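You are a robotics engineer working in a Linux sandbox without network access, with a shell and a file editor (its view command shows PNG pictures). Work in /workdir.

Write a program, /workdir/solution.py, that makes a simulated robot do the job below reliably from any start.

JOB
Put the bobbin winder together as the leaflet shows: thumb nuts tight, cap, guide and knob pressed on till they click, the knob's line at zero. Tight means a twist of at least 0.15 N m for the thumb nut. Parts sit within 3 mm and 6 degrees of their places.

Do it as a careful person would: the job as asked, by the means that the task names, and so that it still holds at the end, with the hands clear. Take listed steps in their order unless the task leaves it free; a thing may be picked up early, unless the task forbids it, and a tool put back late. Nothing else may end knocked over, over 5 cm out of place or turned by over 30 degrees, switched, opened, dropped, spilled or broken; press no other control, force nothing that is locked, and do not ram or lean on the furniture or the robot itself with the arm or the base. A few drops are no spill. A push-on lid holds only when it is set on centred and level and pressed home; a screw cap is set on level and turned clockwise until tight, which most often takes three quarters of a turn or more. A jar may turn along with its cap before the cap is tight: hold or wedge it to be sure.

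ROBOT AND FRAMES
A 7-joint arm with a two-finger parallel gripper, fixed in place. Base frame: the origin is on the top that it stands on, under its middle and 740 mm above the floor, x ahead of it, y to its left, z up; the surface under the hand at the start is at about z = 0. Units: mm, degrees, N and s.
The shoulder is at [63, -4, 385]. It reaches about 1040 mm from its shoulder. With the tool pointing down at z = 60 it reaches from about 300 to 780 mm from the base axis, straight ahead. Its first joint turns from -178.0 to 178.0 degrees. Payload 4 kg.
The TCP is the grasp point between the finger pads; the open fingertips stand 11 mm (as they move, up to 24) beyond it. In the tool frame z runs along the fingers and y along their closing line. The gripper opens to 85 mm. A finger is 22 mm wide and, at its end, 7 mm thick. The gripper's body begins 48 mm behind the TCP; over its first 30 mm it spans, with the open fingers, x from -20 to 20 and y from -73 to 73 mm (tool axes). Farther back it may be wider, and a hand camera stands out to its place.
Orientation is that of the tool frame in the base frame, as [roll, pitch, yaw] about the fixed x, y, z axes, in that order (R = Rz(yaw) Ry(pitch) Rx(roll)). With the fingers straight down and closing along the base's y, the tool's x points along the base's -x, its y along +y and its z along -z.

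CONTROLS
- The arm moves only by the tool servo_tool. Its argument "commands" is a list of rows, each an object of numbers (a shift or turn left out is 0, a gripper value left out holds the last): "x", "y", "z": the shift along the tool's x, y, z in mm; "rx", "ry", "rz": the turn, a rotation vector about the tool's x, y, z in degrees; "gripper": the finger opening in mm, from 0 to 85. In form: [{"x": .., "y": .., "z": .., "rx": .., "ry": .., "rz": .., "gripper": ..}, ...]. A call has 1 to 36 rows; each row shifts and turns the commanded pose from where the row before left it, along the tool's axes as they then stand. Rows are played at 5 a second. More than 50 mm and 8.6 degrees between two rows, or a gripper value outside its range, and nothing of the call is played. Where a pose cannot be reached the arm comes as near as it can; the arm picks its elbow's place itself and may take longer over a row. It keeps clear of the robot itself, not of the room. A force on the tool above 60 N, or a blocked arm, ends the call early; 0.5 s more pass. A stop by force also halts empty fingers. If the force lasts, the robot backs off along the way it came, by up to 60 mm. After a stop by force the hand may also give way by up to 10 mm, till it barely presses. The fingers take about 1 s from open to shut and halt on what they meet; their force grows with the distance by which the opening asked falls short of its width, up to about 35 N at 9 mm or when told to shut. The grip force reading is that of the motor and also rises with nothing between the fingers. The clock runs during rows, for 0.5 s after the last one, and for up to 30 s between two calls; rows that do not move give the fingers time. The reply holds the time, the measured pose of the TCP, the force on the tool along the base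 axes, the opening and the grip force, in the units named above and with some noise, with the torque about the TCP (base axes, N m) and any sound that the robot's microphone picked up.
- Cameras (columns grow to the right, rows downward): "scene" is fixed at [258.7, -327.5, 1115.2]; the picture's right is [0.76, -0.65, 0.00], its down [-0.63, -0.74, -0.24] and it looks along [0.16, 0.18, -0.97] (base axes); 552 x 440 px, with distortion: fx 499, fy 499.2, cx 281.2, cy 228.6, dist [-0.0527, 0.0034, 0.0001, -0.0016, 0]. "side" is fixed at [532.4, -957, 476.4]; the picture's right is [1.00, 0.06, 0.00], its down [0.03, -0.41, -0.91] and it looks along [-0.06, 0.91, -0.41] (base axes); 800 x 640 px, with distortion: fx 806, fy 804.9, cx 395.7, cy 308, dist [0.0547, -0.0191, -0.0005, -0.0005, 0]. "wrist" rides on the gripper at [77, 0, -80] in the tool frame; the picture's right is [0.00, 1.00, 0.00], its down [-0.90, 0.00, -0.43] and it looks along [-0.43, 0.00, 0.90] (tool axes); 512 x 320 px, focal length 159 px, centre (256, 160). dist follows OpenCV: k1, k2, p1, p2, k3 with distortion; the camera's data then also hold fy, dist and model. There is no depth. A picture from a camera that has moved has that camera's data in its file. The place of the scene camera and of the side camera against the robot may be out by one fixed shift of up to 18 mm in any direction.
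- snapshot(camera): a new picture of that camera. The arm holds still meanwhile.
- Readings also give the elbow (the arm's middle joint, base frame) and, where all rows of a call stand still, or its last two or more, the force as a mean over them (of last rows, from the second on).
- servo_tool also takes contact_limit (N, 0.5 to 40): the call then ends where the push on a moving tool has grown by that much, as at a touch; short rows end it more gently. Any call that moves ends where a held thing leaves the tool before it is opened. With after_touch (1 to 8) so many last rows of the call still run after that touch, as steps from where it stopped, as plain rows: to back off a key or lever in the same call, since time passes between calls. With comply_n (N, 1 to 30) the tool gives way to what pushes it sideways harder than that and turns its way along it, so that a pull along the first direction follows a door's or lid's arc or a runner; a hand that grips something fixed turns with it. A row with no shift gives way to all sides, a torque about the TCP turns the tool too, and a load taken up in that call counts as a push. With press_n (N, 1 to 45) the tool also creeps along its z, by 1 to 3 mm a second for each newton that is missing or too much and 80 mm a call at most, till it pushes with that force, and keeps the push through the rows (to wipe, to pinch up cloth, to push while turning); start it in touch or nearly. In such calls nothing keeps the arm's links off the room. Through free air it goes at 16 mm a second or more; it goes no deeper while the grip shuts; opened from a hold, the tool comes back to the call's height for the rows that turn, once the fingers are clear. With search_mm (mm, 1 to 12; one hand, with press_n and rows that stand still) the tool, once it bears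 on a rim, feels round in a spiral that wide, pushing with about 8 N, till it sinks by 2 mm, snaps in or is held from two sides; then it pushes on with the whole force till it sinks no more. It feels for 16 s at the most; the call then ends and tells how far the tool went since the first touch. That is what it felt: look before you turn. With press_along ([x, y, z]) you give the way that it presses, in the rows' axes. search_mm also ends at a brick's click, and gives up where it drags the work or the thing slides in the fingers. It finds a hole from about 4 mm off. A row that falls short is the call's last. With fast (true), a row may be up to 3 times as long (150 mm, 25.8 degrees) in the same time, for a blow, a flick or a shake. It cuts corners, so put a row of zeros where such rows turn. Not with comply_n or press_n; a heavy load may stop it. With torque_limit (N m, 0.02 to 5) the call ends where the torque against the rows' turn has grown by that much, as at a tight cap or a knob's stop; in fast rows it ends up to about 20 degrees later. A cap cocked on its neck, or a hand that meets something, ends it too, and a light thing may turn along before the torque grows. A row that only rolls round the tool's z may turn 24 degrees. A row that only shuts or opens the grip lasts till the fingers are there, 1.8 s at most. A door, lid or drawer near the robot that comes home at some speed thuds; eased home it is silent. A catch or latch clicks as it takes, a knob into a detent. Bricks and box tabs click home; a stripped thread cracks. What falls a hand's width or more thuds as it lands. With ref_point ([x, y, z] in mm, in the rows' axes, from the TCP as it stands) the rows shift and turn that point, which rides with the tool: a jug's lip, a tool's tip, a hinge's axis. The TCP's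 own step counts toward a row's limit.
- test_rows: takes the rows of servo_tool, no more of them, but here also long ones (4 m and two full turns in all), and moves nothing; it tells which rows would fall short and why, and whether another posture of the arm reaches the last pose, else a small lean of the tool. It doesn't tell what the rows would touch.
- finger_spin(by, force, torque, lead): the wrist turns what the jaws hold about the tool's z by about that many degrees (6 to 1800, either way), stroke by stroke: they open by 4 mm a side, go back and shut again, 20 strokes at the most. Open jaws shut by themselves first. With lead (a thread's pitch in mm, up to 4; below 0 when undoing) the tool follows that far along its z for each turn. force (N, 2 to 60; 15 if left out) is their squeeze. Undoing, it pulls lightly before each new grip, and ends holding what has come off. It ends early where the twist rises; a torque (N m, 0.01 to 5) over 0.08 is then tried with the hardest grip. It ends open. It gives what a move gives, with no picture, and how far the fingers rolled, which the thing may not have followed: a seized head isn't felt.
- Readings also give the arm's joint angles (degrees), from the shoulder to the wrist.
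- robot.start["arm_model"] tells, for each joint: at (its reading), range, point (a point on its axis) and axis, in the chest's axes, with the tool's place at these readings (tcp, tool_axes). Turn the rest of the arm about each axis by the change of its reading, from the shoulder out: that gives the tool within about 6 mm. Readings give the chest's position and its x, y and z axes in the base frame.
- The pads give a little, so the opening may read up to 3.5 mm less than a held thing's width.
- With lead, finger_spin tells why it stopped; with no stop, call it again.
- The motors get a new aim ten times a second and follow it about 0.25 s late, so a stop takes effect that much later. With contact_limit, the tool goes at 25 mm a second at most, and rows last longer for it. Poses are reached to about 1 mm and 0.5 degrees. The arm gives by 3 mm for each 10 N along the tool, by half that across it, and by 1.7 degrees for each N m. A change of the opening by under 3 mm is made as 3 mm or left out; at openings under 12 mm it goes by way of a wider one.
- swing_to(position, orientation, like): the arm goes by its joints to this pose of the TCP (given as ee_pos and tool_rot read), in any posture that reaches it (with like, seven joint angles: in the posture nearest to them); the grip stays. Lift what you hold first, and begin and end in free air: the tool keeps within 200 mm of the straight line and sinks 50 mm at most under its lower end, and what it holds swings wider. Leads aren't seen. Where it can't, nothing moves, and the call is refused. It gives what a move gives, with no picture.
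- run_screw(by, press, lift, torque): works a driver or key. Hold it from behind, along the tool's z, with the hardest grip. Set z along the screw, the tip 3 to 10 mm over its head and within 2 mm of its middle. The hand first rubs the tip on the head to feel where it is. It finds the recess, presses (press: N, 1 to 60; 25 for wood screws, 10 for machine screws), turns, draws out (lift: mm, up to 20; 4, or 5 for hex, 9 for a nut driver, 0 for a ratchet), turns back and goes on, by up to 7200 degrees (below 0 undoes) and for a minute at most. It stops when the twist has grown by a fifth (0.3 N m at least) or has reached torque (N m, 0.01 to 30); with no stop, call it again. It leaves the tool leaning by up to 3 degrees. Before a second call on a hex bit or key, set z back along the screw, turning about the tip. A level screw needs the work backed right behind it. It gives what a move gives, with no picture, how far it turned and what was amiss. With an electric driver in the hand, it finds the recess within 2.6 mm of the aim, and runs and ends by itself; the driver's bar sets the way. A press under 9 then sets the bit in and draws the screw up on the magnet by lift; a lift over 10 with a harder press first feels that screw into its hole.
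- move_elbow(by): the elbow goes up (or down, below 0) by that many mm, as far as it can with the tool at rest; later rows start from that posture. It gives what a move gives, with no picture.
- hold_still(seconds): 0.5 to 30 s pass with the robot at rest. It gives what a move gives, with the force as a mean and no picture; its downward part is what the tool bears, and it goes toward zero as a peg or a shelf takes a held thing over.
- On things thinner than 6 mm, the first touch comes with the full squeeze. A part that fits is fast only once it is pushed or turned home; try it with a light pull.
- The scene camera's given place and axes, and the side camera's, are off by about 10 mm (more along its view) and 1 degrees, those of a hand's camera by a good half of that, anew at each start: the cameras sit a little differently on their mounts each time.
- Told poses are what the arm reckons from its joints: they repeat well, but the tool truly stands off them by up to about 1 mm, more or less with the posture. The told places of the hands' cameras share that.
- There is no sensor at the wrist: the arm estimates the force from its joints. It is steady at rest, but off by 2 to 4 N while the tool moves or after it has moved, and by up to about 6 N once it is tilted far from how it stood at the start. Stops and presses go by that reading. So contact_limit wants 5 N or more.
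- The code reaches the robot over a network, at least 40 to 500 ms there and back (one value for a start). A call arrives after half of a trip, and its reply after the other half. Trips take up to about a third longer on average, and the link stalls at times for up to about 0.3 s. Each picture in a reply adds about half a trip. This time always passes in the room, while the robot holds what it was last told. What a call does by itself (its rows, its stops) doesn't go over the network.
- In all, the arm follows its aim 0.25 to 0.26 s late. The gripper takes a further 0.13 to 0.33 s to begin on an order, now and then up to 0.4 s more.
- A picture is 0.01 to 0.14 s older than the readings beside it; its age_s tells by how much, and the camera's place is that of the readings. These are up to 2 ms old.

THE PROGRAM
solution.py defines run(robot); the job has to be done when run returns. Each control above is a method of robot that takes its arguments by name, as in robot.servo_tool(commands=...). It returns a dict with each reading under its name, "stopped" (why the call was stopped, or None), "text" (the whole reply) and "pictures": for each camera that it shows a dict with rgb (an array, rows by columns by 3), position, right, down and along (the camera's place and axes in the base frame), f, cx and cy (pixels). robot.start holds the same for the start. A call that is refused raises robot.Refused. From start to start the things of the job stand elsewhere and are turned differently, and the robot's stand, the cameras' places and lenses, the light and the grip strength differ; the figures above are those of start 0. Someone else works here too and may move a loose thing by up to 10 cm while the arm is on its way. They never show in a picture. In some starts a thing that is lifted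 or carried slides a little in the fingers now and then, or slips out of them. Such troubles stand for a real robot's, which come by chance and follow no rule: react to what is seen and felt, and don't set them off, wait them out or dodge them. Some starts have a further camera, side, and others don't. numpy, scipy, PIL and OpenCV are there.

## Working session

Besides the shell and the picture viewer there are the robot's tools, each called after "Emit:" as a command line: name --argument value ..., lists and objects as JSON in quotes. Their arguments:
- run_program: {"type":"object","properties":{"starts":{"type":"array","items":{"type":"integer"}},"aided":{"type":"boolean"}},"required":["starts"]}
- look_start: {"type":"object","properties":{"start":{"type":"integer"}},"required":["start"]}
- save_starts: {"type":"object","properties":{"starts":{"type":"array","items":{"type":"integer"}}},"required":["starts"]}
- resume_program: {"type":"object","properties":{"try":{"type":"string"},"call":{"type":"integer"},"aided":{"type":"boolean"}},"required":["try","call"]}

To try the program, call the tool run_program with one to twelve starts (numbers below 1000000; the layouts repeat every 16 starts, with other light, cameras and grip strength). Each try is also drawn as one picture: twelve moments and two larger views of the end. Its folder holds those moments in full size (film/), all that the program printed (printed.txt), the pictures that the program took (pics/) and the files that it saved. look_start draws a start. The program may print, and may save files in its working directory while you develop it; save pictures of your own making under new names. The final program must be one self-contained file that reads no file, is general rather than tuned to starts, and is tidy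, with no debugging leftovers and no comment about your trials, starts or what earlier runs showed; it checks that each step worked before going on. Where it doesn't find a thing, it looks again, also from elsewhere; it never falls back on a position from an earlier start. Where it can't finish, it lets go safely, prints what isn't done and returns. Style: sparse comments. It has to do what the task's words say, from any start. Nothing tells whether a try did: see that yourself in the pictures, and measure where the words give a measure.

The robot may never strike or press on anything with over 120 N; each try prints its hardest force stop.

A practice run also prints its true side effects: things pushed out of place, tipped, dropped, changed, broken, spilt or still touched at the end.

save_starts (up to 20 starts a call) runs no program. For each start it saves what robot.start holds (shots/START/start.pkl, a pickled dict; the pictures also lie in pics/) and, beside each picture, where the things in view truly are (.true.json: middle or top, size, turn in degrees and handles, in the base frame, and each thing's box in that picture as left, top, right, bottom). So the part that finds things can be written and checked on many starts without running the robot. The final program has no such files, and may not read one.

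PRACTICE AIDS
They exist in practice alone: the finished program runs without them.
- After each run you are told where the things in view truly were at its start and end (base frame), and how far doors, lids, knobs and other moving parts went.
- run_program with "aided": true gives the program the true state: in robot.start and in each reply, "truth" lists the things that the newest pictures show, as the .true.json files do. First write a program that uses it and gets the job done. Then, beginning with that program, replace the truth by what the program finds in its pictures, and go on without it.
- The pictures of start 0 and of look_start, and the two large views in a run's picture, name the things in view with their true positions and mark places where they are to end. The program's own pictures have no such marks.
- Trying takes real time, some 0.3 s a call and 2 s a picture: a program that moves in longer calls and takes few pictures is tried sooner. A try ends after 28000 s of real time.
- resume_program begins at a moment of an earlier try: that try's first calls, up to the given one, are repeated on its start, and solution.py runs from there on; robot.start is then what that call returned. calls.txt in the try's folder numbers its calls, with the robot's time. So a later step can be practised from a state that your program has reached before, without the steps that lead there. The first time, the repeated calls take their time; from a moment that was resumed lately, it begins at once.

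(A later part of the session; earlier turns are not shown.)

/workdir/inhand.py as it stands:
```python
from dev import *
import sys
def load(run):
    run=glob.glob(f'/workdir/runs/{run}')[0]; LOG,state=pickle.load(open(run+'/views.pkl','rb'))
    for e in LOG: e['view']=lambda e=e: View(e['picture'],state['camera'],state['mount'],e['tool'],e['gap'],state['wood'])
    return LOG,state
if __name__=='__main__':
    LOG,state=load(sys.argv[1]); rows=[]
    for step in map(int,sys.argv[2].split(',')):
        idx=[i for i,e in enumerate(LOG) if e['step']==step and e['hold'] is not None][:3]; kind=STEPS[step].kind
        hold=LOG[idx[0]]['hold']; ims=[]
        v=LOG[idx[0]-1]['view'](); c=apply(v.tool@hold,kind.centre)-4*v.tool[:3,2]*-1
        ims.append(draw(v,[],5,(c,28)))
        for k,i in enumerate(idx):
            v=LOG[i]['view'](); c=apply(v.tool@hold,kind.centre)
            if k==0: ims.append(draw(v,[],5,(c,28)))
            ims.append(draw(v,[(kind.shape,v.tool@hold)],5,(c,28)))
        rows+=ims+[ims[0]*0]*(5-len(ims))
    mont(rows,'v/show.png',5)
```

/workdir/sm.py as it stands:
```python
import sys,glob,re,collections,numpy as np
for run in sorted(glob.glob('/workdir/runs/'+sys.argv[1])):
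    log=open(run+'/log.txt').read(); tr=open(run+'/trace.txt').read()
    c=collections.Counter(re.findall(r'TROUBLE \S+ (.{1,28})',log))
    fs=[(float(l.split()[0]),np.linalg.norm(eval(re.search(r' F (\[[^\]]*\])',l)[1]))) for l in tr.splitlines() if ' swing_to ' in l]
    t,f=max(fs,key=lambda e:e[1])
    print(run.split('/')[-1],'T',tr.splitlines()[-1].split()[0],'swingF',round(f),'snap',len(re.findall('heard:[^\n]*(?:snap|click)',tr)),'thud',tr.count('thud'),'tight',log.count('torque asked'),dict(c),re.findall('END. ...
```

Emit:
run_program --starts '[140,141,142,143,144,145,146,147,148,149,150,151]'

```text
start 140: the program ran to its end; ended at 1812 s after 876 calls; force stops 0; side effects: none; picture: runs/042_start140/film.png
truly, at the start (base frame, mm): winder housing middle [438.0, -64.0, 58.0], turned 71.0 degrees; tension base middle [446.0, 364.0, 5.0], turned -159.0 degrees; felt washer middle [251.0, 293.0, 26.0], turned -45.0 degrees; tension disc middle [209.0, 336.0, 26.0], turned -45.0 degrees; tension disc middle [293.0, 251.0, 26.0], turned -45.0 degrees; felt washer middle [336.0, 209.0, 26.0], turned -45.0 degrees; tension spring middle [188.0, 195.0, 8.0], turned -97.0 degrees; stop lever middle [626.0, -135.0, 5.0], turned -99.0 degrees; drive collar middle [585.0, -383.0, 5.0], turned 91.0 degrees; empty bobbin middle [324.0, -260.0, 6.0], turned 9.0 degrees; felt pad middle [240.0, 54.0, 5.0], turned -42.0 degrees; cone holder middle [83.0, 379.0, 21.0], turned 146.0 degrees; quilting thread cone middle [278.0, 478.0, 50.0], turned -75.0 degrees; square mast middle [173.0, 371.0, 89.0], turned -45.0 degrees; eyelet bar middle [724.0, -211.0, 14.0], turned -9.0 degrees; thumb nut middle [131.0, 297.0, 7.0], turned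 25.0 degrees
truly, at the end (base frame, mm): winder housing middle [437.0, -64.0, 58.0], turned 71.0 degrees; tension base middle [474.0, -69.0, 59.0], turned -104.0 degrees; felt washer middle [475.0, -69.0, 74.0], turned -110.0 degrees; tension disc middle [475.0, -69.0, 71.0], turned -50.0 degrees; tension disc middle [474.0, -69.0, 68.0], turned -96.0 degrees; felt washer middle [474.0, -69.0, 65.0], turned -80.0 degrees; tension spring middle [474.0, -69.0, 84.0], turned -143.0 degrees; stop lever middle [456.0, 36.0, 69.0], turned -20.0 degrees; drive collar middle [505.0, 12.0, 59.0], turned -109.0 degrees; empty bobbin middle [504.0, 12.0, 70.0], turned 50.0 degrees; felt pad middle [376.0, -140.0, 59.0], turned -61.0 degrees; cone holder middle [377.0, -140.0, 84.0], turned 157.0 degrees; quilting thread cone middle [377.0, -140.0, 113.0], turned -169.0 degrees; square mast middle [398.0, -79.0, 129.0], turned -109.0 degrees; eyelet bar middle [398.0, -79.0, 198.0], turned -109.0 degrees; thumb nut middle [474.0, -68.0, 99.0], turned 56.0 degrees
left 0 cpu 73

start 141: the program ran to its end; ended at 2066 s after 839 calls; force stops 0; side effects: none; picture: runs/042_start141/film.png
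truly, at the start (base frame, mm): winder housing middle [177.0, -438.0, 58.0], turned 8.0 degrees; tension base middle [561.0, -40.0, 5.0], turned -108.0 degrees; felt washer middle [375.0, 34.0, 26.0], turned -88.0 degrees; tension disc middle [373.0, 94.0, 26.0], turned -88.0 degrees; tension disc middle [377.0, -25.0, 26.0], turned -88.0 degrees; felt washer middle [379.0, -85.0, 26.0], turned -88.0 degrees; tension spring middle [79.0, -317.0, 8.0], turned -160.0 degrees; stop lever middle [222.0, -560.0, 5.0], turned -165.0 degrees; drive collar middle [321.0, -255.0, 5.0], turned -82.0 degrees; empty bobbin middle [145.0, -580.0, 6.0], turned -130.0 degrees; felt pad middle [248.0, -245.0, 5.0], turned 125.0 degrees; cone holder middle [266.0, 207.0, 21.0], turned 56.0 degrees; quilting thread cone middle [456.0, 163.0, 50.0], turned -176.0 degrees; square mast middle [371.0, 144.0, 89.0], turned -88.0 degrees; eyelet bar middle [431.0, -526.0, 14.0], turned 94.0 degrees; thumb nut middle [403.0, -185.0, 7.0], turned 34.0 degrees
truly, at the end (base frame, mm): winder housing middle [177.0, -438.0, 58.0], turned 8.0 degrees; tension base middle [190.0, -473.0, 59.0], turned 80.0 degrees; felt washer middle [190.0, -473.0, 74.0], turned -157.0 degrees; tension disc middle [190.0, -473.0, 71.0], turned -127.0 degrees; tension disc middle [190.0, -472.0, 68.0], turned -151.0 degrees; felt washer middle [190.0, -473.0, 65.0], turned -160.0 degrees; tension spring middle [190.0, -473.0, 84.0], turned -108.0 degrees; stop lever middle [273.0, -407.0, 69.0], turned -82.0 degrees; drive collar middle [276.0, -462.0, 59.0], turned -104.0 degrees; empty bobbin middle [276.0, -461.0, 70.0], turned 88.0 degrees; felt pad middle [81.0, -420.0, 59.0], turned 35.0 degrees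; cone holder middle [81.0, -420.0, 84.0], turned 53.0 degrees; quilting thread cone middle [82.0, -420.0, 113.0], turned 87.0 degrees; square mast middle [146.0, -410.0, 129.0], turned -172.0 degrees; eyelet bar middle [145.0, -410.0, 198.0], turned 9.0 degrees; thumb nut middle [271.0, -387.0, 81.0], turned -22.0 degrees
left 0 cpu 56

start 142: the program ran to its end; ended at 1494 s after 756 calls; force stops 0; side effects: none; picture: runs/042_start142/film.png
truly, at the start (base frame, mm): winder housing middle [520.0, -115.0, 58.0], turned 125.0 degrees; tension base middle [186.0, 164.0, 5.0], turned 138.0 degrees; felt washer middle [322.0, 223.0, 26.0], turned -45.0 degrees; tension disc middle [279.0, 265.0, 26.0], turned -45.0 degrees; tension disc middle [364.0, 180.0, 26.0], turned -45.0 degrees; felt washer middle [407.0, 138.0, 26.0], turned -45.0 degrees; tension spring middle [205.0, 238.0, 8.0], turned 69.0 degrees; stop lever middle [351.0, -212.0, 5.0], turned 81.0 degrees; drive collar middle [336.0, -126.0, 5.0], turned -148.0 degrees; empty bobbin middle [458.0, -304.0, 6.0], turned -90.0 degrees; felt pad middle [377.0, 304.0, 5.0], turned -84.0 degrees; cone holder middle [344.0, 1.0, 21.0], turned -177.0 degrees; quilting thread cone middle [464.0, 357.0, 50.0], turned -113.0 degrees; square mast middle [244.0, 301.0, 89.0], turned -45.0 degrees; eyelet bar middle [768.0, -256.0, 14.0], turned -40.0 degrees; thumb nut middle [224.0, 3.0, 7.0], turned 52.0 degrees
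truly, at the end (base frame, mm): winder housing middle [520.0, -115.0, 58.0], turned 125.0 degrees; tension base middle [545.0, -88.0, 59.0], turned -53.0 degrees; felt washer middle [545.0, -87.0, 74.0], turned -99.0 degrees; tension disc middle [545.0, -88.0, 71.0], turned -55.0 degrees; tension disc middle [545.0, -88.0, 68.0], turned -85.0 degrees; felt washer middle [544.0, -88.0, 65.0], turned -70.0 degrees; tension spring middle [545.0, -87.0, 84.0], turned -106.0 degrees; stop lever middle [450.0, -41.0, 69.0], turned 34.0 degrees; drive collar middle [497.0, -16.0, 59.0], turned -112.0 degrees; empty bobbin middle [497.0, -16.0, 70.0], turned 109.0 degrees; felt pad middle [546.0, -209.0, 59.0], turned 74.0 degrees; cone holder middle [547.0, -209.0, 84.0], turned 158.0 degrees; quilting thread cone middle [546.0, -208.0, 113.0], turned 102.0 degrees; square mast middle [509.0, -155.0, 129.0], turned -145.0 degrees; eyelet bar middle [510.0, -155.0, 198.0], turned -56.0 degrees; thumb nut middle [545.0, -87.0, 99.0], turned -13.0 degrees
left 0 cpu 43

start 143: the program ran to its end; ended at 2259 s after 956 calls; force stops 0; side effects: none; picture: runs/042_start143/film.png
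truly, at the start (base frame, mm): winder housing middle [156.0, -243.0, 58.0], turned -178.0 degrees; tension base middle [340.0, -305.0, 5.0], turned 85.0 degrees; felt washer middle [368.0, 62.0, 26.0], turned -89.0 degrees; tension disc middle [368.0, 122.0, 26.0], turned -89.0 degrees; tension disc middle [369.0, 2.0, 26.0], turned -89.0 degrees; felt washer middle [370.0, -58.0, 26.0], turned -89.0 degrees; tension spring middle [466.0, -38.0, 8.0], turned 87.0 degrees; stop lever middle [382.0, -455.0, 5.0], turned 59.0 degrees; drive collar middle [216.0, -409.0, 5.0], turned 28.0 degrees; empty bobbin middle [40.0, -479.0, 6.0], turned 52.0 degrees; felt pad middle [360.0, -200.0, 5.0], turned 115.0 degrees; cone holder middle [219.0, -103.0, 21.0], turned -27.0 degrees; quilting thread cone middle [277.0, 130.0, 50.0], turned -93.0 degrees; square mast middle [367.0, 172.0, 89.0], turned -89.0 degrees; eyelet bar middle [401.0, -663.0, 14.0], turned -18.0 degrees; thumb nut middle [285.0, -49.0, 7.0], turned 88.0 degrees
truly, at the end (base frame, mm): winder housing middle [156.0, -243.0, 58.0], turned -178.0 degrees; tension base middle [147.0, -208.0, 59.0], turned 61.0 degrees; felt washer middle [147.0, -208.0, 74.0], turned -179.0 degrees; tension disc middle [147.0, -208.0, 71.0], turned -119.0 degrees; tension disc middle [147.0, -208.0, 68.0], turned -162.0 degrees; felt washer middle [146.0, -208.0, 65.0], turned -147.0 degrees; tension spring middle [146.0, -207.0, 84.0], turned -7.0 degrees; stop lever middle [56.0, -263.0, 69.0], turned 92.0 degrees; drive collar middle [61.0, -209.0, 59.0], turned 16.0 degrees; empty bobbin middle [61.0, -209.0, 70.0], turned 53.0 degrees; felt pad middle [249.0, -272.0, 59.0], turned 123.0 degrees; cone holder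 middle [249.0, -273.0, 84.0], turned -40.0 degrees; quilting thread cone middle [249.0, -273.0, 113.0], turned -105.0 degrees; square mast middle [184.0, -275.0, 129.0], turned 2.0 degrees; eyelet bar middle [184.0, -275.0, 198.0], turned 2.0 degrees; thumb nut middle [57.0, -283.0, 81.0], turned -3.0 degrees
left 0 cpu 58

start 144: the program ran to its end; ended at 1689 s after 799 calls; force stops 0; side effects: none; picture: runs/042_start144/film.png
truly, at the start (base frame, mm): winder housing middle [469.0, -42.0, 58.0], turned -60.0 degrees; tension base middle [259.0, 50.0, 5.0], turned 10.0 degrees; felt washer middle [308.0, 298.0, 26.0], turned -48.0 degrees; tension disc middle [268.0, 343.0, 26.0], turned -48.0 degrees; tension disc middle [348.0, 254.0, 26.0], turned -48.0 degrees; felt washer middle [388.0, 210.0, 26.0], turned -48.0 degrees; tension spring middle [93.0, 229.0, 8.0], turned -38.0 degrees; stop lever middle [390.0, -186.0, 5.0], turned 74.0 degrees; drive collar middle [645.0, -422.0, 5.0], turned 98.0 degrees; empty bobbin middle [566.0, -261.0, 6.0], turned -62.0 degrees; felt pad middle [216.0, -55.0, 5.0], turned -105.0 degrees; cone holder middle [227.0, 459.0, 21.0], turned -94.0 degrees; quilting thread cone middle [195.0, 274.0, 50.0], turned 43.0 degrees; square mast middle [234.0, 380.0, 89.0], turned -48.0 degrees; eyelet bar middle [643.0, -13.0, 14.0], turned -55.0 degrees; thumb nut middle [237.0, 193.0, 7.0], turned 100.0 degrees
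truly, at the end (base frame, mm): winder housing middle [469.0, -42.0, 58.0], turned -60.0 degrees; tension base middle [442.0, -67.0, 59.0], turned -33.0 degrees; felt washer middle [442.0, -68.0, 74.0], turned -120.0 degrees; tension disc middle [442.0, -67.0, 71.0], turned -60.0 degrees; tension disc middle [443.0, -67.0, 68.0], turned -105.0 degrees; felt washer middle [442.0, -67.0, 65.0], turned -93.0 degrees; tension spring middle [443.0, -67.0, 84.0], turned -143.0 degrees; stop lever middle [533.0, -122.0, 69.0], turned -150.0 degrees; drive collar middle [483.0, -143.0, 59.0], turned -5.0 degrees; empty bobbin middle [483.0, -143.0, 70.0], turned -2.0 degrees; felt pad middle [451.0, 53.0, 59.0], turned -74.0 degrees; cone holder middle [450.0, 53.0, 84.0], turned -20.0 degrees; quilting thread cone middle [451.0, 52.0, 113.0], turned 13.0 degrees; square mast middle [483.0, -3.0, 129.0], turned 30.0 degrees; eyelet bar middle [484.0, -3.0, 198.0], turned -60.0 degrees; thumb nut middle [551.0, -111.0, 81.0], turned 33.0 degrees
left 0 cpu 55

start 145: the program ran to its end; ended at 1617 s after 799 calls; force stops 0; side effects: none; picture: runs/042_start145/film.png
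truly, at the start (base frame, mm): winder housing middle [527.0, -38.0, 58.0], turned 132.0 degrees; tension base middle [325.0, -24.0, 5.0], turned -119.0 degrees; felt washer middle [298.0, 211.0, 26.0], turned -42.0 degrees; tension disc middle [254.0, 251.0, 26.0], turned -42.0 degrees; tension disc middle [342.0, 170.0, 26.0], turned -42.0 degrees; felt washer middle [387.0, 130.0, 26.0], turned -42.0 degrees; tension spring middle [334.0, 347.0, 8.0], turned -126.0 degrees; stop lever middle [445.0, -131.0, 5.0], turned 179.0 degrees; drive collar middle [672.0, -326.0, 5.0], turned 165.0 degrees; empty bobbin middle [532.0, -237.0, 6.0], turned 66.0 degrees; felt pad middle [303.0, -208.0, 5.0], turned 139.0 degrees; cone holder middle [357.0, -73.0, 21.0], turned 126.0 degrees; quilting thread cone middle [177.0, 388.0, 50.0], turned 175.0 degrees; square mast middle [217.0, 285.0, 89.0], turned -42.0 degrees; eyelet bar middle [517.0, -454.0, 14.0], turned 49.0 degrees; thumb nut middle [292.0, 67.0, 7.0], turned -7.0 degrees
truly, at the end (base frame, mm): winder housing middle [527.0, -38.0, 58.0], turned 132.0 degrees; tension base middle [549.0, -8.0, 59.0], turned -92.0 degrees; felt washer middle [549.0, -8.0, 74.0], turned -94.0 degrees; tension disc middle [548.0, -8.0, 71.0], turned -49.0 degrees; tension disc middle [548.0, -8.0, 68.0], turned -79.0 degrees; tension spring middle [549.0, -7.0, 84.0], turned 170.0 degrees; stop lever middle [450.0, 27.0, 69.0], turned 42.0 degrees; drive collar middle [493.0, 58.0, 59.0], turned 57.0 degrees; empty bobbin middle [492.0, 58.0, 70.0], turned 168.0 degrees; felt pad middle [564.0, -128.0, 59.0], turned 160.0 degrees; cone holder middle [564.0, -127.0, 84.0], turned 121.0 degrees; quilting thread cone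 middle [564.0, -128.0, 113.0], turned 172.0 degrees; square mast middle [521.0, -79.0, 129.0], turned -48.0 degrees; eyelet bar middle [521.0, -79.0, 198.0], turned 131.0 degrees; thumb nut middle [434.0, 13.0, 81.0], turned -41.0 degrees; thumb nut middle [549.0, -8.0, 99.0], turned -177.0 degrees
left 0 cpu 49

start 146: the program ran to its end; ended at 1520 s after 776 calls; force stops 0; side effects: none; picture: runs/042_start146/film.png
truly, at the start (base frame, mm): winder housing middle [413.0, -109.0, 58.0], turned -42.0 degrees; tension base middle [243.0, -172.0, 5.0], turned 176.0 degrees; felt washer middle [312.0, 186.0, 26.0], turned -42.0 degrees; tension disc middle [267.0, 226.0, 26.0], turned -42.0 degrees; tension disc middle [357.0, 146.0, 26.0], turned -42.0 degrees; felt washer middle [401.0, 106.0, 26.0], turned -42.0 degrees; tension spring middle [315.0, -277.0, 8.0], turned 100.0 degrees; stop lever middle [774.0, -360.0, 5.0], turned 69.0 degrees; drive collar middle [639.0, -101.0, 5.0], turned -43.0 degrees; empty bobbin middle [419.0, -305.0, 6.0], turned 6.0 degrees; felt pad middle [519.0, -15.0, 5.0], turned 137.0 degrees; cone holder middle [434.0, 52.0, 21.0], turned 119.0 degrees; quilting thread cone middle [107.0, 333.0, 50.0], turned -90.0 degrees; square mast middle [230.0, 259.0, 89.0], turned -42.0 degrees; eyelet bar middle [798.0, -189.0, 14.0], turned 114.0 degrees; thumb nut middle [294.0, 41.0, 7.0], turned -74.0 degrees
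truly, at the end (base frame, mm): winder housing middle [413.0, -109.0, 58.0], turned -42.0 degrees; tension base middle [395.0, -141.0, 59.0], turned -166.0 degrees; felt washer middle [395.0, -141.0, 74.0], turned -102.0 degrees; tension disc middle [395.0, -141.0, 71.0], turned -72.0 degrees; tension disc middle [395.0, -141.0, 68.0], turned -102.0 degrees; felt washer middle [395.0, -141.0, 65.0], turned -87.0 degrees; tension spring middle [395.0, -141.0, 84.0], turned 118.0 degrees; stop lever middle [498.0, -165.0, 69.0], turned -132.0 degrees; drive collar middle [457.0, -201.0, 59.0], turned -116.0 degrees; empty bobbin middle [457.0, -200.0, 70.0], turned -66.0 degrees; felt pad middle [366.0, -24.0, 59.0], turned 137.0 degrees; cone holder middle [367.0, -23.0, 84.0], turned 92.0 degrees; quilting thread cone middle [367.0, -24.0, 113.0], turned -102.0 degrees; square mast middle [415.0, -67.0, 129.0], turned -132.0 degrees; eyelet bar middle [415.0, -67.0, 198.0], turned -43.0 degrees; thumb nut middle [395.0, -141.0, 99.0], turned 159.0 degrees
left 0 cpu 53

start 147: the program ran to its end; ended at 1660 s after 778 calls; force stops 0; side effects: none; picture: runs/042_start147/film.png
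truly, at the start (base frame, mm): winder housing middle [450.0, -81.0, 58.0], turned -46.0 degrees; tension base middle [273.0, -126.0, 5.0], turned 160.0 degrees; felt washer middle [327.0, 220.0, 26.0], turned -47.0 degrees; tension disc middle [287.0, 264.0, 26.0], turned -47.0 degrees; tension disc middle [368.0, 176.0, 26.0], turned -47.0 degrees; felt washer middle [409.0, 132.0, 26.0], turned -47.0 degrees; tension spring middle [457.0, 283.0, 8.0], turned -120.0 degrees; stop lever middle [528.0, 88.0, 5.0], turned -27.0 degrees; drive collar middle [737.0, -209.0, 5.0], turned 125.0 degrees; empty bobbin middle [673.0, -345.0, 6.0], turned -50.0 degrees; felt pad middle [356.0, -233.0, 5.0], turned -74.0 degrees; cone holder middle [527.0, 7.0, 21.0], turned -136.0 degrees; quilting thread cone middle [225.0, 405.0, 50.0], turned 169.0 degrees; square mast middle [253.0, 301.0, 89.0], turned -47.0 degrees; eyelet bar middle [851.0, -150.0, 14.0], turned 180.0 degrees; thumb nut middle [234.0, 29.0, 7.0], turned -82.0 degrees
truly, at the end (base frame, mm): winder housing middle [450.0, -81.0, 58.0], turned -46.0 degrees; tension base middle [430.0, -112.0, 59.0], turned -170.0 degrees; felt washer middle [430.0, -112.0, 74.0], turned -106.0 degrees; tension disc middle [430.0, -111.0, 71.0], turned -62.0 degrees; tension disc middle [429.0, -111.0, 68.0], turned -91.0 degrees; felt washer middle [430.0, -111.0, 65.0], turned -93.0 degrees; tension spring middle [429.0, -112.0, 84.0], turned 42.0 degrees; stop lever middle [531.0, -143.0, 69.0], turned -136.0 degrees; drive collar middle [488.0, -175.0, 59.0], turned 1.0 degrees; empty bobbin middle [488.0, -175.0, 70.0], turned -156.0 degrees; felt pad middle [410.0, 7.0, 59.0], turned -47.0 degrees; cone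 holder middle [410.0, 8.0, 84.0], turned -138.0 degrees; quilting thread cone middle [410.0, 9.0, 113.0], turned -103.0 degrees; square mast middle [455.0, -39.0, 129.0], turned -47.0 degrees; eyelet bar middle [455.0, -39.0, 198.0], turned 134.0 degrees; thumb nut middle [430.0, -111.0, 99.0], turned -153.0 degrees
left 0 cpu 49

start 148: the program ran to its end; ended at 1900 s after 893 calls; force stops 0; side effects: none; picture: runs/042_start148/film.png
truly, at the start (base frame, mm): winder housing middle [431.0, -92.0, 58.0], turned -45.0 degrees; tension base middle [249.0, 28.0, 5.0], turned -46.0 degrees; felt washer middle [303.0, 223.0, 26.0], turned -47.0 degrees; tension disc middle [262.0, 267.0, 26.0], turned -47.0 degrees; tension disc middle [344.0, 179.0, 26.0], turned -47.0 degrees; felt washer middle [385.0, 135.0, 26.0], turned -47.0 degrees; tension spring middle [484.0, 36.0, 8.0], turned 140.0 degrees; stop lever middle [409.0, -305.0, 5.0], turned -78.0 degrees; drive collar middle [658.0, -342.0, 5.0], turned -153.0 degrees; empty bobbin middle [588.0, -174.0, 6.0], turned -18.0 degrees; felt pad middle [381.0, 319.0, 5.0], turned -95.0 degrees; cone holder middle [263.0, -151.0, 21.0], turned 42.0 degrees; quilting thread cone middle [175.0, 379.0, 50.0], turned -75.0 degrees; square mast middle [228.0, 303.0, 89.0], turned -47.0 degrees; eyelet bar middle [802.0, -225.0, 14.0], turned -123.0 degrees; thumb nut middle [171.0, -13.0, 7.0], turned -113.0 degrees
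truly, at the end (base frame, mm): winder housing middle [431.0, -92.0, 58.0], turned -45.0 degrees; tension base middle [411.0, -123.0, 59.0], turned -91.0 degrees; felt washer middle [411.0, -122.0, 74.0], turned -106.0 degrees; tension disc middle [411.0, -123.0, 71.0], turned -60.0 degrees; tension disc middle [411.0, -123.0, 68.0], turned -90.0 degrees; felt washer middle [411.0, -122.0, 65.0], turned -92.0 degrees; tension spring middle [410.0, -123.0, 84.0], turned -24.0 degrees; stop lever middle [511.0, -151.0, 69.0], turned -136.0 degrees; drive collar middle [469.0, -185.0, 59.0], turned 162.0 degrees; empty bobbin middle [470.0, -185.0, 70.0], turned 57.0 degrees; felt pad middle [389.0, -4.0, 59.0], turned -155.0 degrees; cone holder middle [389.0, -4.0, 84.0], turned 72.0 degrees; quilting thread cone middle [389.0, -4.0, 113.0], turned -48.0 degrees; square mast middle [435.0, -50.0, 129.0], turned -45.0 degrees; eyelet bar middle [435.0, -50.0, 198.0], turned -45.0 degrees; thumb nut middle [411.0, -123.0, 99.0], turned 167.0 degrees
left 0 cpu 74

start 149: the program ran to its end; ended at 1603 s after 815 calls; force stops 0; side effects: none; picture: runs/042_start149/film.png
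truly, at the start (base frame, mm): winder housing middle [486.0, -62.0, 58.0], turned 124.0 degrees; tension base middle [426.0, 157.0, 5.0], turned 66.0 degrees; felt washer middle [269.0, 282.0, 26.0], turned -44.0 degrees; tension disc middle [226.0, 323.0, 26.0], turned -44.0 degrees; tension disc middle [313.0, 241.0, 26.0], turned -44.0 degrees; felt washer middle [356.0, 199.0, 26.0], turned -44.0 degrees; tension spring middle [383.0, 279.0, 8.0], turned 18.0 degrees; stop lever middle [509.0, -380.0, 5.0], turned 86.0 degrees; drive collar middle [599.0, 20.0, 5.0], turned -77.0 degrees; empty bobbin middle [374.0, -335.0, 6.0], turned -115.0 degrees; felt pad middle [323.0, 97.0, 5.0], turned 55.0 degrees; cone holder middle [232.0, 219.0, 21.0], turned -173.0 degrees; quilting thread cone middle [25.0, 325.0, 50.0], turned 19.0 degrees; square mast middle [189.0, 358.0, 89.0], turned -44.0 degrees; eyelet bar middle [727.0, -199.0, 14.0], turned 109.0 degrees; thumb nut middle [178.0, 74.0, 7.0], turned -49.0 degrees
truly, at the end (base frame, mm): winder housing middle [486.0, -62.0, 58.0], turned 124.0 degrees; tension base middle [512.0, -36.0, 59.0], turned 25.0 degrees; felt washer middle [511.0, -36.0, 74.0], turned -102.0 degrees; tension disc middle [511.0, -36.0, 71.0], turned -57.0 degrees; tension disc middle [512.0, -36.0, 68.0], turned -102.0 degrees; felt washer middle [511.0, -35.0, 65.0], turned -87.0 degrees; tension spring middle [511.0, -36.0, 84.0], turned 18.0 degrees; stop lever middle [417.0, 13.0, 69.0], turned 34.0 degrees; drive collar middle [466.0, 37.0, 59.0], turned 177.0 degrees; empty bobbin middle [465.0, 37.0, 70.0], turned -65.0 degrees; felt pad middle [510.0, -157.0, 59.0], turned 46.0 degrees; cone holder middle [509.0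, -157.0, 84.0], turned 116.0 degrees; quilting thread cone middle [508.0, -157.0, 113.0], turned -99.0 degrees; square mast middle [474.0, -103.0, 129.0], turned 124.0 degrees; eyelet bar middle [474.0, -102.0, 198.0], turned 123.0 degrees; thumb nut middle [400.0, 1.0, 81.0], turned -92.0 degrees
left 0 cpu 57

start 150: the program ran to its end; ended at 1630 s after 834 calls; force stops 0; side effects: none; picture: runs/042_start150/film.png
truly, at the start (base frame, mm): winder housing middle [613.0, -87.0, 58.0], turned 127.0 degrees; tension base middle [324.0, 316.0, 5.0], turned -138.0 degrees; felt washer middle [286.0, 258.0, 26.0], turned -45.0 degrees; tension disc middle [244.0, 301.0, 26.0], turned -45.0 degrees; tension disc middle [329.0, 216.0, 26.0], turned -45.0 degrees; felt washer middle [371.0, 173.0, 26.0], turned -45.0 degrees; tension spring middle [137.0, 257.0, 8.0], turned -86.0 degrees; stop lever middle [423.0, -332.0, 5.0], turned -80.0 degrees; drive collar middle [536.0, 91.0, 5.0], turned -37.0 degrees; empty bobbin middle [440.0, -270.0, 6.0], turned -113.0 degrees; felt pad middle [372.0, 68.0, 5.0], turned -143.0 degrees; cone holder middle [203.0, 5.0, 21.0], turned -163.0 degrees; quilting thread cone middle [63.0, 284.0, 50.0], turned 76.0 degrees; square mast middle [208.0, 336.0, 89.0], turned -45.0 degrees; eyelet bar middle [699.0, -437.0, 14.0], turned -121.0 degrees; thumb nut middle [290.0, 22.0, 7.0], turned 59.0 degrees
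truly, at the end (base frame, mm): winder housing middle [613.0, -87.0, 58.0], turned 127.0 degrees; tension base middle [637.0, -60.0, 59.0], turned -86.0 degrees; felt washer middle [637.0, -59.0, 74.0], turned -98.0 degrees; tension disc middle [637.0, -60.0, 71.0], turned -53.0 degrees; tension disc middle [637.0, -60.0, 68.0], turned -98.0 degrees; felt washer middle [637.0, -59.0, 65.0], turned -84.0 degrees; tension spring middle [637.0, -60.0, 84.0], turned 104.0 degrees; stop lever middle [541.0, -17.0, 69.0], turned 37.0 degrees; drive collar middle [587.0, 11.0, 59.0], turned -60.0 degrees; empty bobbin middle [587.0, 10.0, 70.0], turned 89.0 degrees; felt pad middle [642.0, -180.0, 59.0], turned 118.0 degrees; cone holder middle [643.0, -181.0, 84.0], turned 100.0 degrees; quilting thread cone middle [643.0, -180.0, 113.0], turned 173.0 degrees; square mast middle [604.0, -128.0, 129.0], turned -53.0 degrees; eyelet bar middle [604.0, -128.0, 198.0], turned 127.0 degrees; thumb nut middle [637.0, -59.0, 99.0], turned -1.0 degrees
left 0 cpu 50

start 151: the program ran to its end; ended at 1710 s after 839 calls; force stops 0; side effects: bw board tipped; picture: runs/042_start151/film.png
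truly, at the start (base frame, mm): winder housing middle [444.0, 320.0, 58.0], turned -92.0 degrees; tension base middle [558.0, 326.0, 5.0], turned -63.0 degrees; felt washer middle [764.0, 121.0, 26.0], turned -177.0 degrees; tension disc middle [823.0, 124.0, 26.0], turned -177.0 degrees; tension disc middle [704.0, 117.0, 26.0], turned -177.0 degrees; felt washer middle [644.0, 114.0, 26.0], turned -177.0 degrees; tension spring middle [687.0, 26.0, 8.0], turned -47.0 degrees; stop lever middle [2.0, 260.0, 5.0], turned 180.0 degrees; drive collar middle [322.0, 245.0, 5.0], turned 95.0 degrees; empty bobbin middle [283.0, 379.0, 6.0], turned -76.0 degrees; felt pad middle [506.0, 76.0, 5.0], turned -88.0 degrees; cone holder middle [820.0, 328.0, 21.0], turned -102.0 degrees; quilting thread cone middle [607.0, 226.0, 50.0], turned 15.0 degrees; square mast middle [873.0, 127.0, 89.0], turned -177.0 degrees; eyelet bar middle [233.0, 145.0, 14.0], turned -135.0 degrees; thumb nut middle [679.0, 265.0, 7.0], turned 179.0 degrees
truly, at the end (base frame, mm): winder housing middle [444.0, 320.0, 58.0], turned -92.0 degrees; tension base middle [408.0, 313.0, 59.0], turned -155.0 degrees; felt washer middle [407.0, 314.0, 74.0], turned 102.0 degrees; tension disc middle [407.0, 314.0, 71.0], turned 72.0 degrees; tension disc middle [407.0, 313.0, 68.0], turned 148.0 degrees; felt washer middle [407.0, 313.0, 65.0], turned 43.0 degrees; tension spring middle [407.0, 314.0, 84.0], turned -169.0 degrees; stop lever middle [455.0, 219.0, 69.0], turned 177.0 degrees; drive collar middle [402.0, 227.0, 59.0], turned 120.0 degrees; empty bobbin middle [402.0, 228.0, 70.0], turned -94.0 degrees; felt pad middle [480.0, 411.0, 59.0], turned -161.0 degrees; cone holder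 middle [479.0, 410.0, 84.0], turned 30.0 degrees; quilting thread cone middle [479.0, 410.0, 113.0], turned -78.0 degrees; square mast middle [477.0, 346.0, 129.0], turned -93.0 degrees; eyelet bar middle [477.0, 346.0, 198.0], turned -92.0 degrees; thumb nut middle [476.0, 219.0, 81.0], turned 95.0 degrees
left 0 cpu 53
```

```bash
cd /workdir; python sm.py '042_*'; OMP_NUM_THREADS=1 timeout 550 python kn.py '042_*' | cut -c1-70
```

```text
042_start140 T 1812.0 swingF 2 snap 3 thud 0 tight 2 {'the part has moved': 1} []
042_start141 T 2065.2 swingF 4 snap 3 thud 0 tight 2 {} []
042_start142 T 1494.4 swingF 5 snap 3 thud 0 tight 2 {} []
042_start143 T 2259.3 swingF 3 snap 3 thud 0 tight 2 {} []
042_start144 T 1688.8 swingF 4 snap 3 thud 0 tight 2 {} []
042_start145 T 1616.8 swingF 6 snap 3 thud 0 tight 2 {} []
042_start146 T 1520.1 swingF 5 snap 3 thud 0 tight 2 {} []
042_start147 T 1659.9 swingF 4 snap 3 thud 0 tight 2 {'the part has moved': 1} []
042_start148 T 1899.8 swingF 3 snap 3 thud 1 tight 2 {'the part has moved': 1, 'the part slipped out of the ': 2} []
042_start149 T 1602.8 swingF 5 snap 3 thud 0 tight 2 {'the part has moved': 1} []
042_start150 T 1630.3 swingF 5 snap 3 thud 0 tight 2 {} []
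042_start151 T 1709.8 swingF 14 snap 3 thud 0 tight 2 {} []
042_start140 line -0.9@0.7 -1.4@0.9 0.1@0.8 -0.3@1.0 -0.8@1.2 -0.8@1.3
042_start141 line 0.1@0.7 0.3@0.7 0.1@0.9 0.2@1.0 0.6@1.0 0.2@1.1 clic
042_start142 line -1.4@0.7 -1.2@1.1 -2.9@0.8 -2.5@1.1 -0.8@1.2 -0.5@0.
042_start143 line -0.7@0.6 -0.9@0.6 -0.4@1.0 0.3@1.4 0.2@1.4 -0.9@1.5 
042_start144 line 1.8@0.9 1.1@0.8 0.2@1.2 2.3@1.2 2.0@1.3 2.1@1.3 clic
042_start145 line -3.8@0.7 -4.4@0.9 -3.4@0.9 -4.0@0.7 -3.8@0.9 -3.6@1.
042_start146 line 0.1@0.7 0.2@1.2 0.2@1.4 -0.3@0.9 0.9@1.5 0.5@1.0 cli
042_start147 line 0.1@0.7 -0.4@0.9 0.3@0.7 0.5@0.7 0.6@1.1 -0.1@1.1 cl
042_start148 line -0.9@1.1 -0.1@1.1 -0.0@0.8 0.3@0.8 0.1@1.2 0.8@1.5 c
042_start149 line 0.1@0.8 0.3@0.7 0.2@0.8 -0.2@0.8 0.2@0.7 -0.1@1.1 cl
042_start150 line -1.5@0.7 -0.1@0.9 -0.5@1.1 -0.4@1.1 -0.1@1.3 -0.7@1.
042_start151 line -0.3@0.9 0.2@1.1 0.1@0.8 0.5@1.2 -1.5@1.3 0.1@0.9 cl
```

```bash
cd /workdir; ls; ls runs/042_start151; wc -l src/*.py; cat runs/042_start151/printed.txt | tail -40
```

```text
__pycache__
ba.py
ba0.pkl
build.py
ck.py
dev.py
dg.py
dv.sh
e1.py
e2.py
e3.py
e4.py
e5.py
e6.py
e7.py
e8.py
ed.py
fake.py
fl.py
inhand.py
kn.py
lg.sh
mont.py
off.py
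pd.py
pd2.py
pics
rc.py
resume.txt
runs
shots
show.py
sl.py
sm.py
solution.py
src
src_old1
src_old2
src_old3
src_old4
src_old5
src_old6
src_old7
src_old8
st.py
start0
sv.pkl
t1.py
t10.py
t11.py
t12.py
t13.py
t14.py
t15.py
t16.py
t17.py
t18.py
t19.py
t2.py
t20.py
t21.py
t22.py
t23.py
t24.py
t25.py
t26.py
t27.py
t28.py
t29.py
t3.py
t30.py
t31.py
t32.py
t33.py
t34.py
t35.py
t36.py
t37.py
t38.py
t39.py
t4.py
t40.py
t41.py
t42.py
t43.py
t5.py
t50.py
t51.py
t52.py
t53.py
t54.py
t6.py
t7.py
t8.py
t9.py
tail_dev.py
tail_survey.py
tc.sh
tr.py
v
x_check.py
x_flat.py
x_knob.py
x_knob2.py
x_pad.py
x_ref.py
x_survey.py
x_thin.py
x_under.py
xl.py
xs.py
calls.txt
film
film.png
log.txt
pics
printed.txt
solution.py
state_00186.9.pkl
state_00240.1.pkl
state_00287.4.pkl
state_00335.6.pkl
state_00382.5.pkl
state_00431.4.pkl
state_00485.8.pkl
state_00522.6.pkl
state_00535.4.pkl
state_00740.4.pkl
state_00779.1.pkl
state_00821.5.pkl
state_00863.0.pkl
state_00912.4.pkl
state_00968.1.pkl
state_01013.6.pkl
state_01027.0.pkl
state_01224.2.pkl
state_01269.2.pkl
state_01337.8.pkl
state_01383.0.pkl
state_01430.7.pkl
state_01448.3.pkl
state_01501.8.pkl
state_01528.8.pkl
state_01575.6.pkl
state_01619.7.pkl
state_01664.1.pkl
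trace.txt
views.pkl
    82 src/a_base.py
   130 src/b_shapes.py
   139 src/c_models.py
   240 src/d_vision.py
   344 src/e_finding.py
   332 src/f_arm.py
   278 src/g_bench.py
   181 src/h_scout.py
   264 src/i_grasps.py
   413 src/j_job.py
  2403 total
left 0 cpu 53
```

View /workdir/runs/042_start151/film.png

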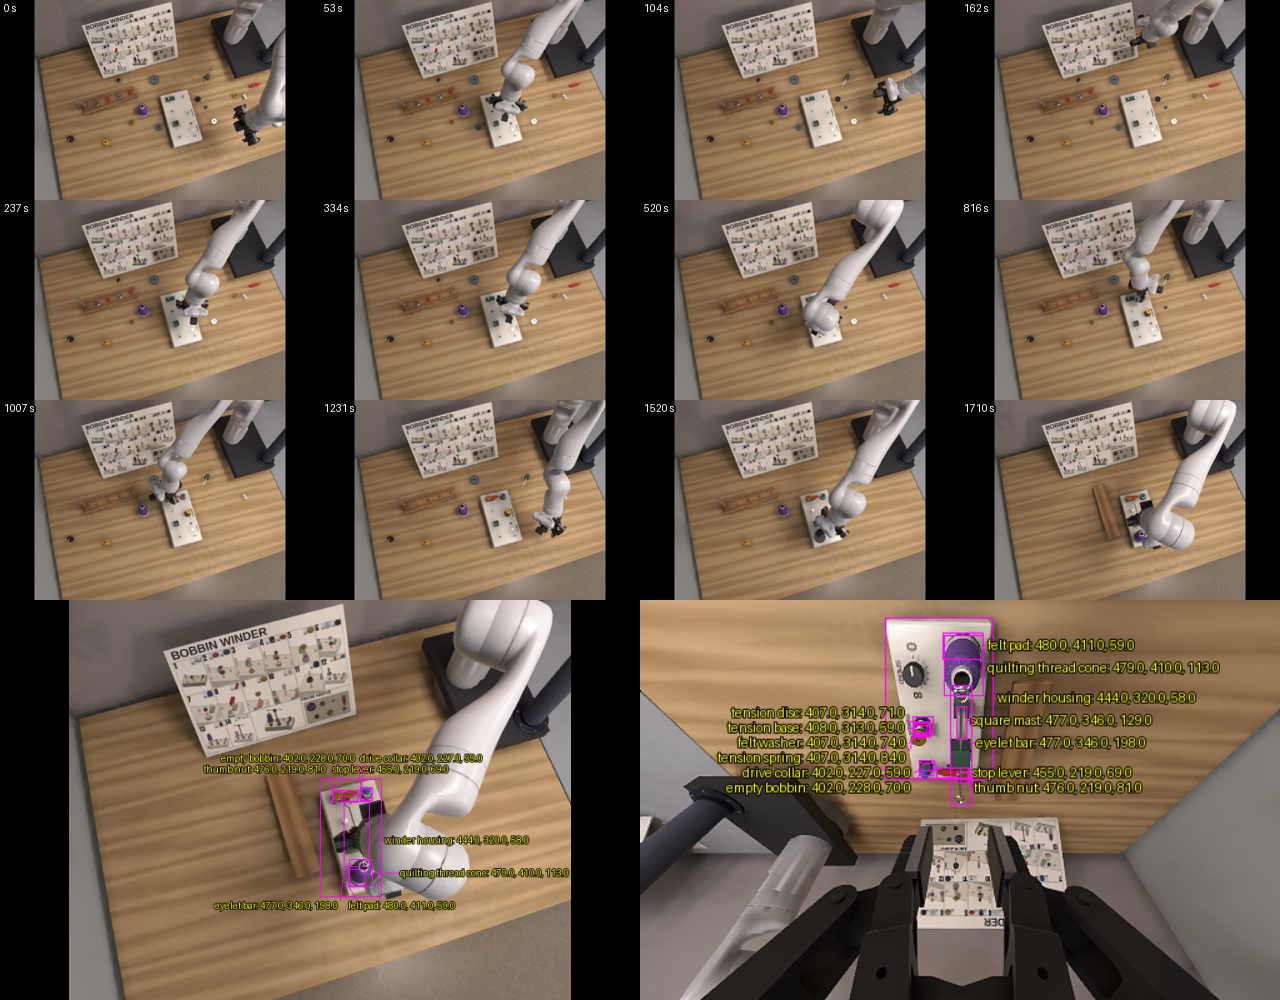

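```bash
cd /workdir; cat tc.sh; echo; ./tc.sh runs/042_start151 1520 1715 200 | head -150
```

```text
#!/bin/bash
# tc.sh RUN t0 t1
awk -v a=$2 -v b=$3 '$1>=a && $1<=b' /workdir/runs/$1/trace.txt | grep -v hold_still | sed "s/M \[[^]]*\]//; s/servo_tool//; s/'contact_limit'/cl/; s/; the commanded pose[^[]*//; s/the force on the tool changed by as much as was asked/FORCE/; s/None \[\]//; s/'press_along': \[[^]]*\]//; s/stopped in //" | cut -c1-${4:-140}
awk: fatal: cannot open file `/workdir/runs/runs/042_start151/trace.txt' for reading: No such file or directory
```

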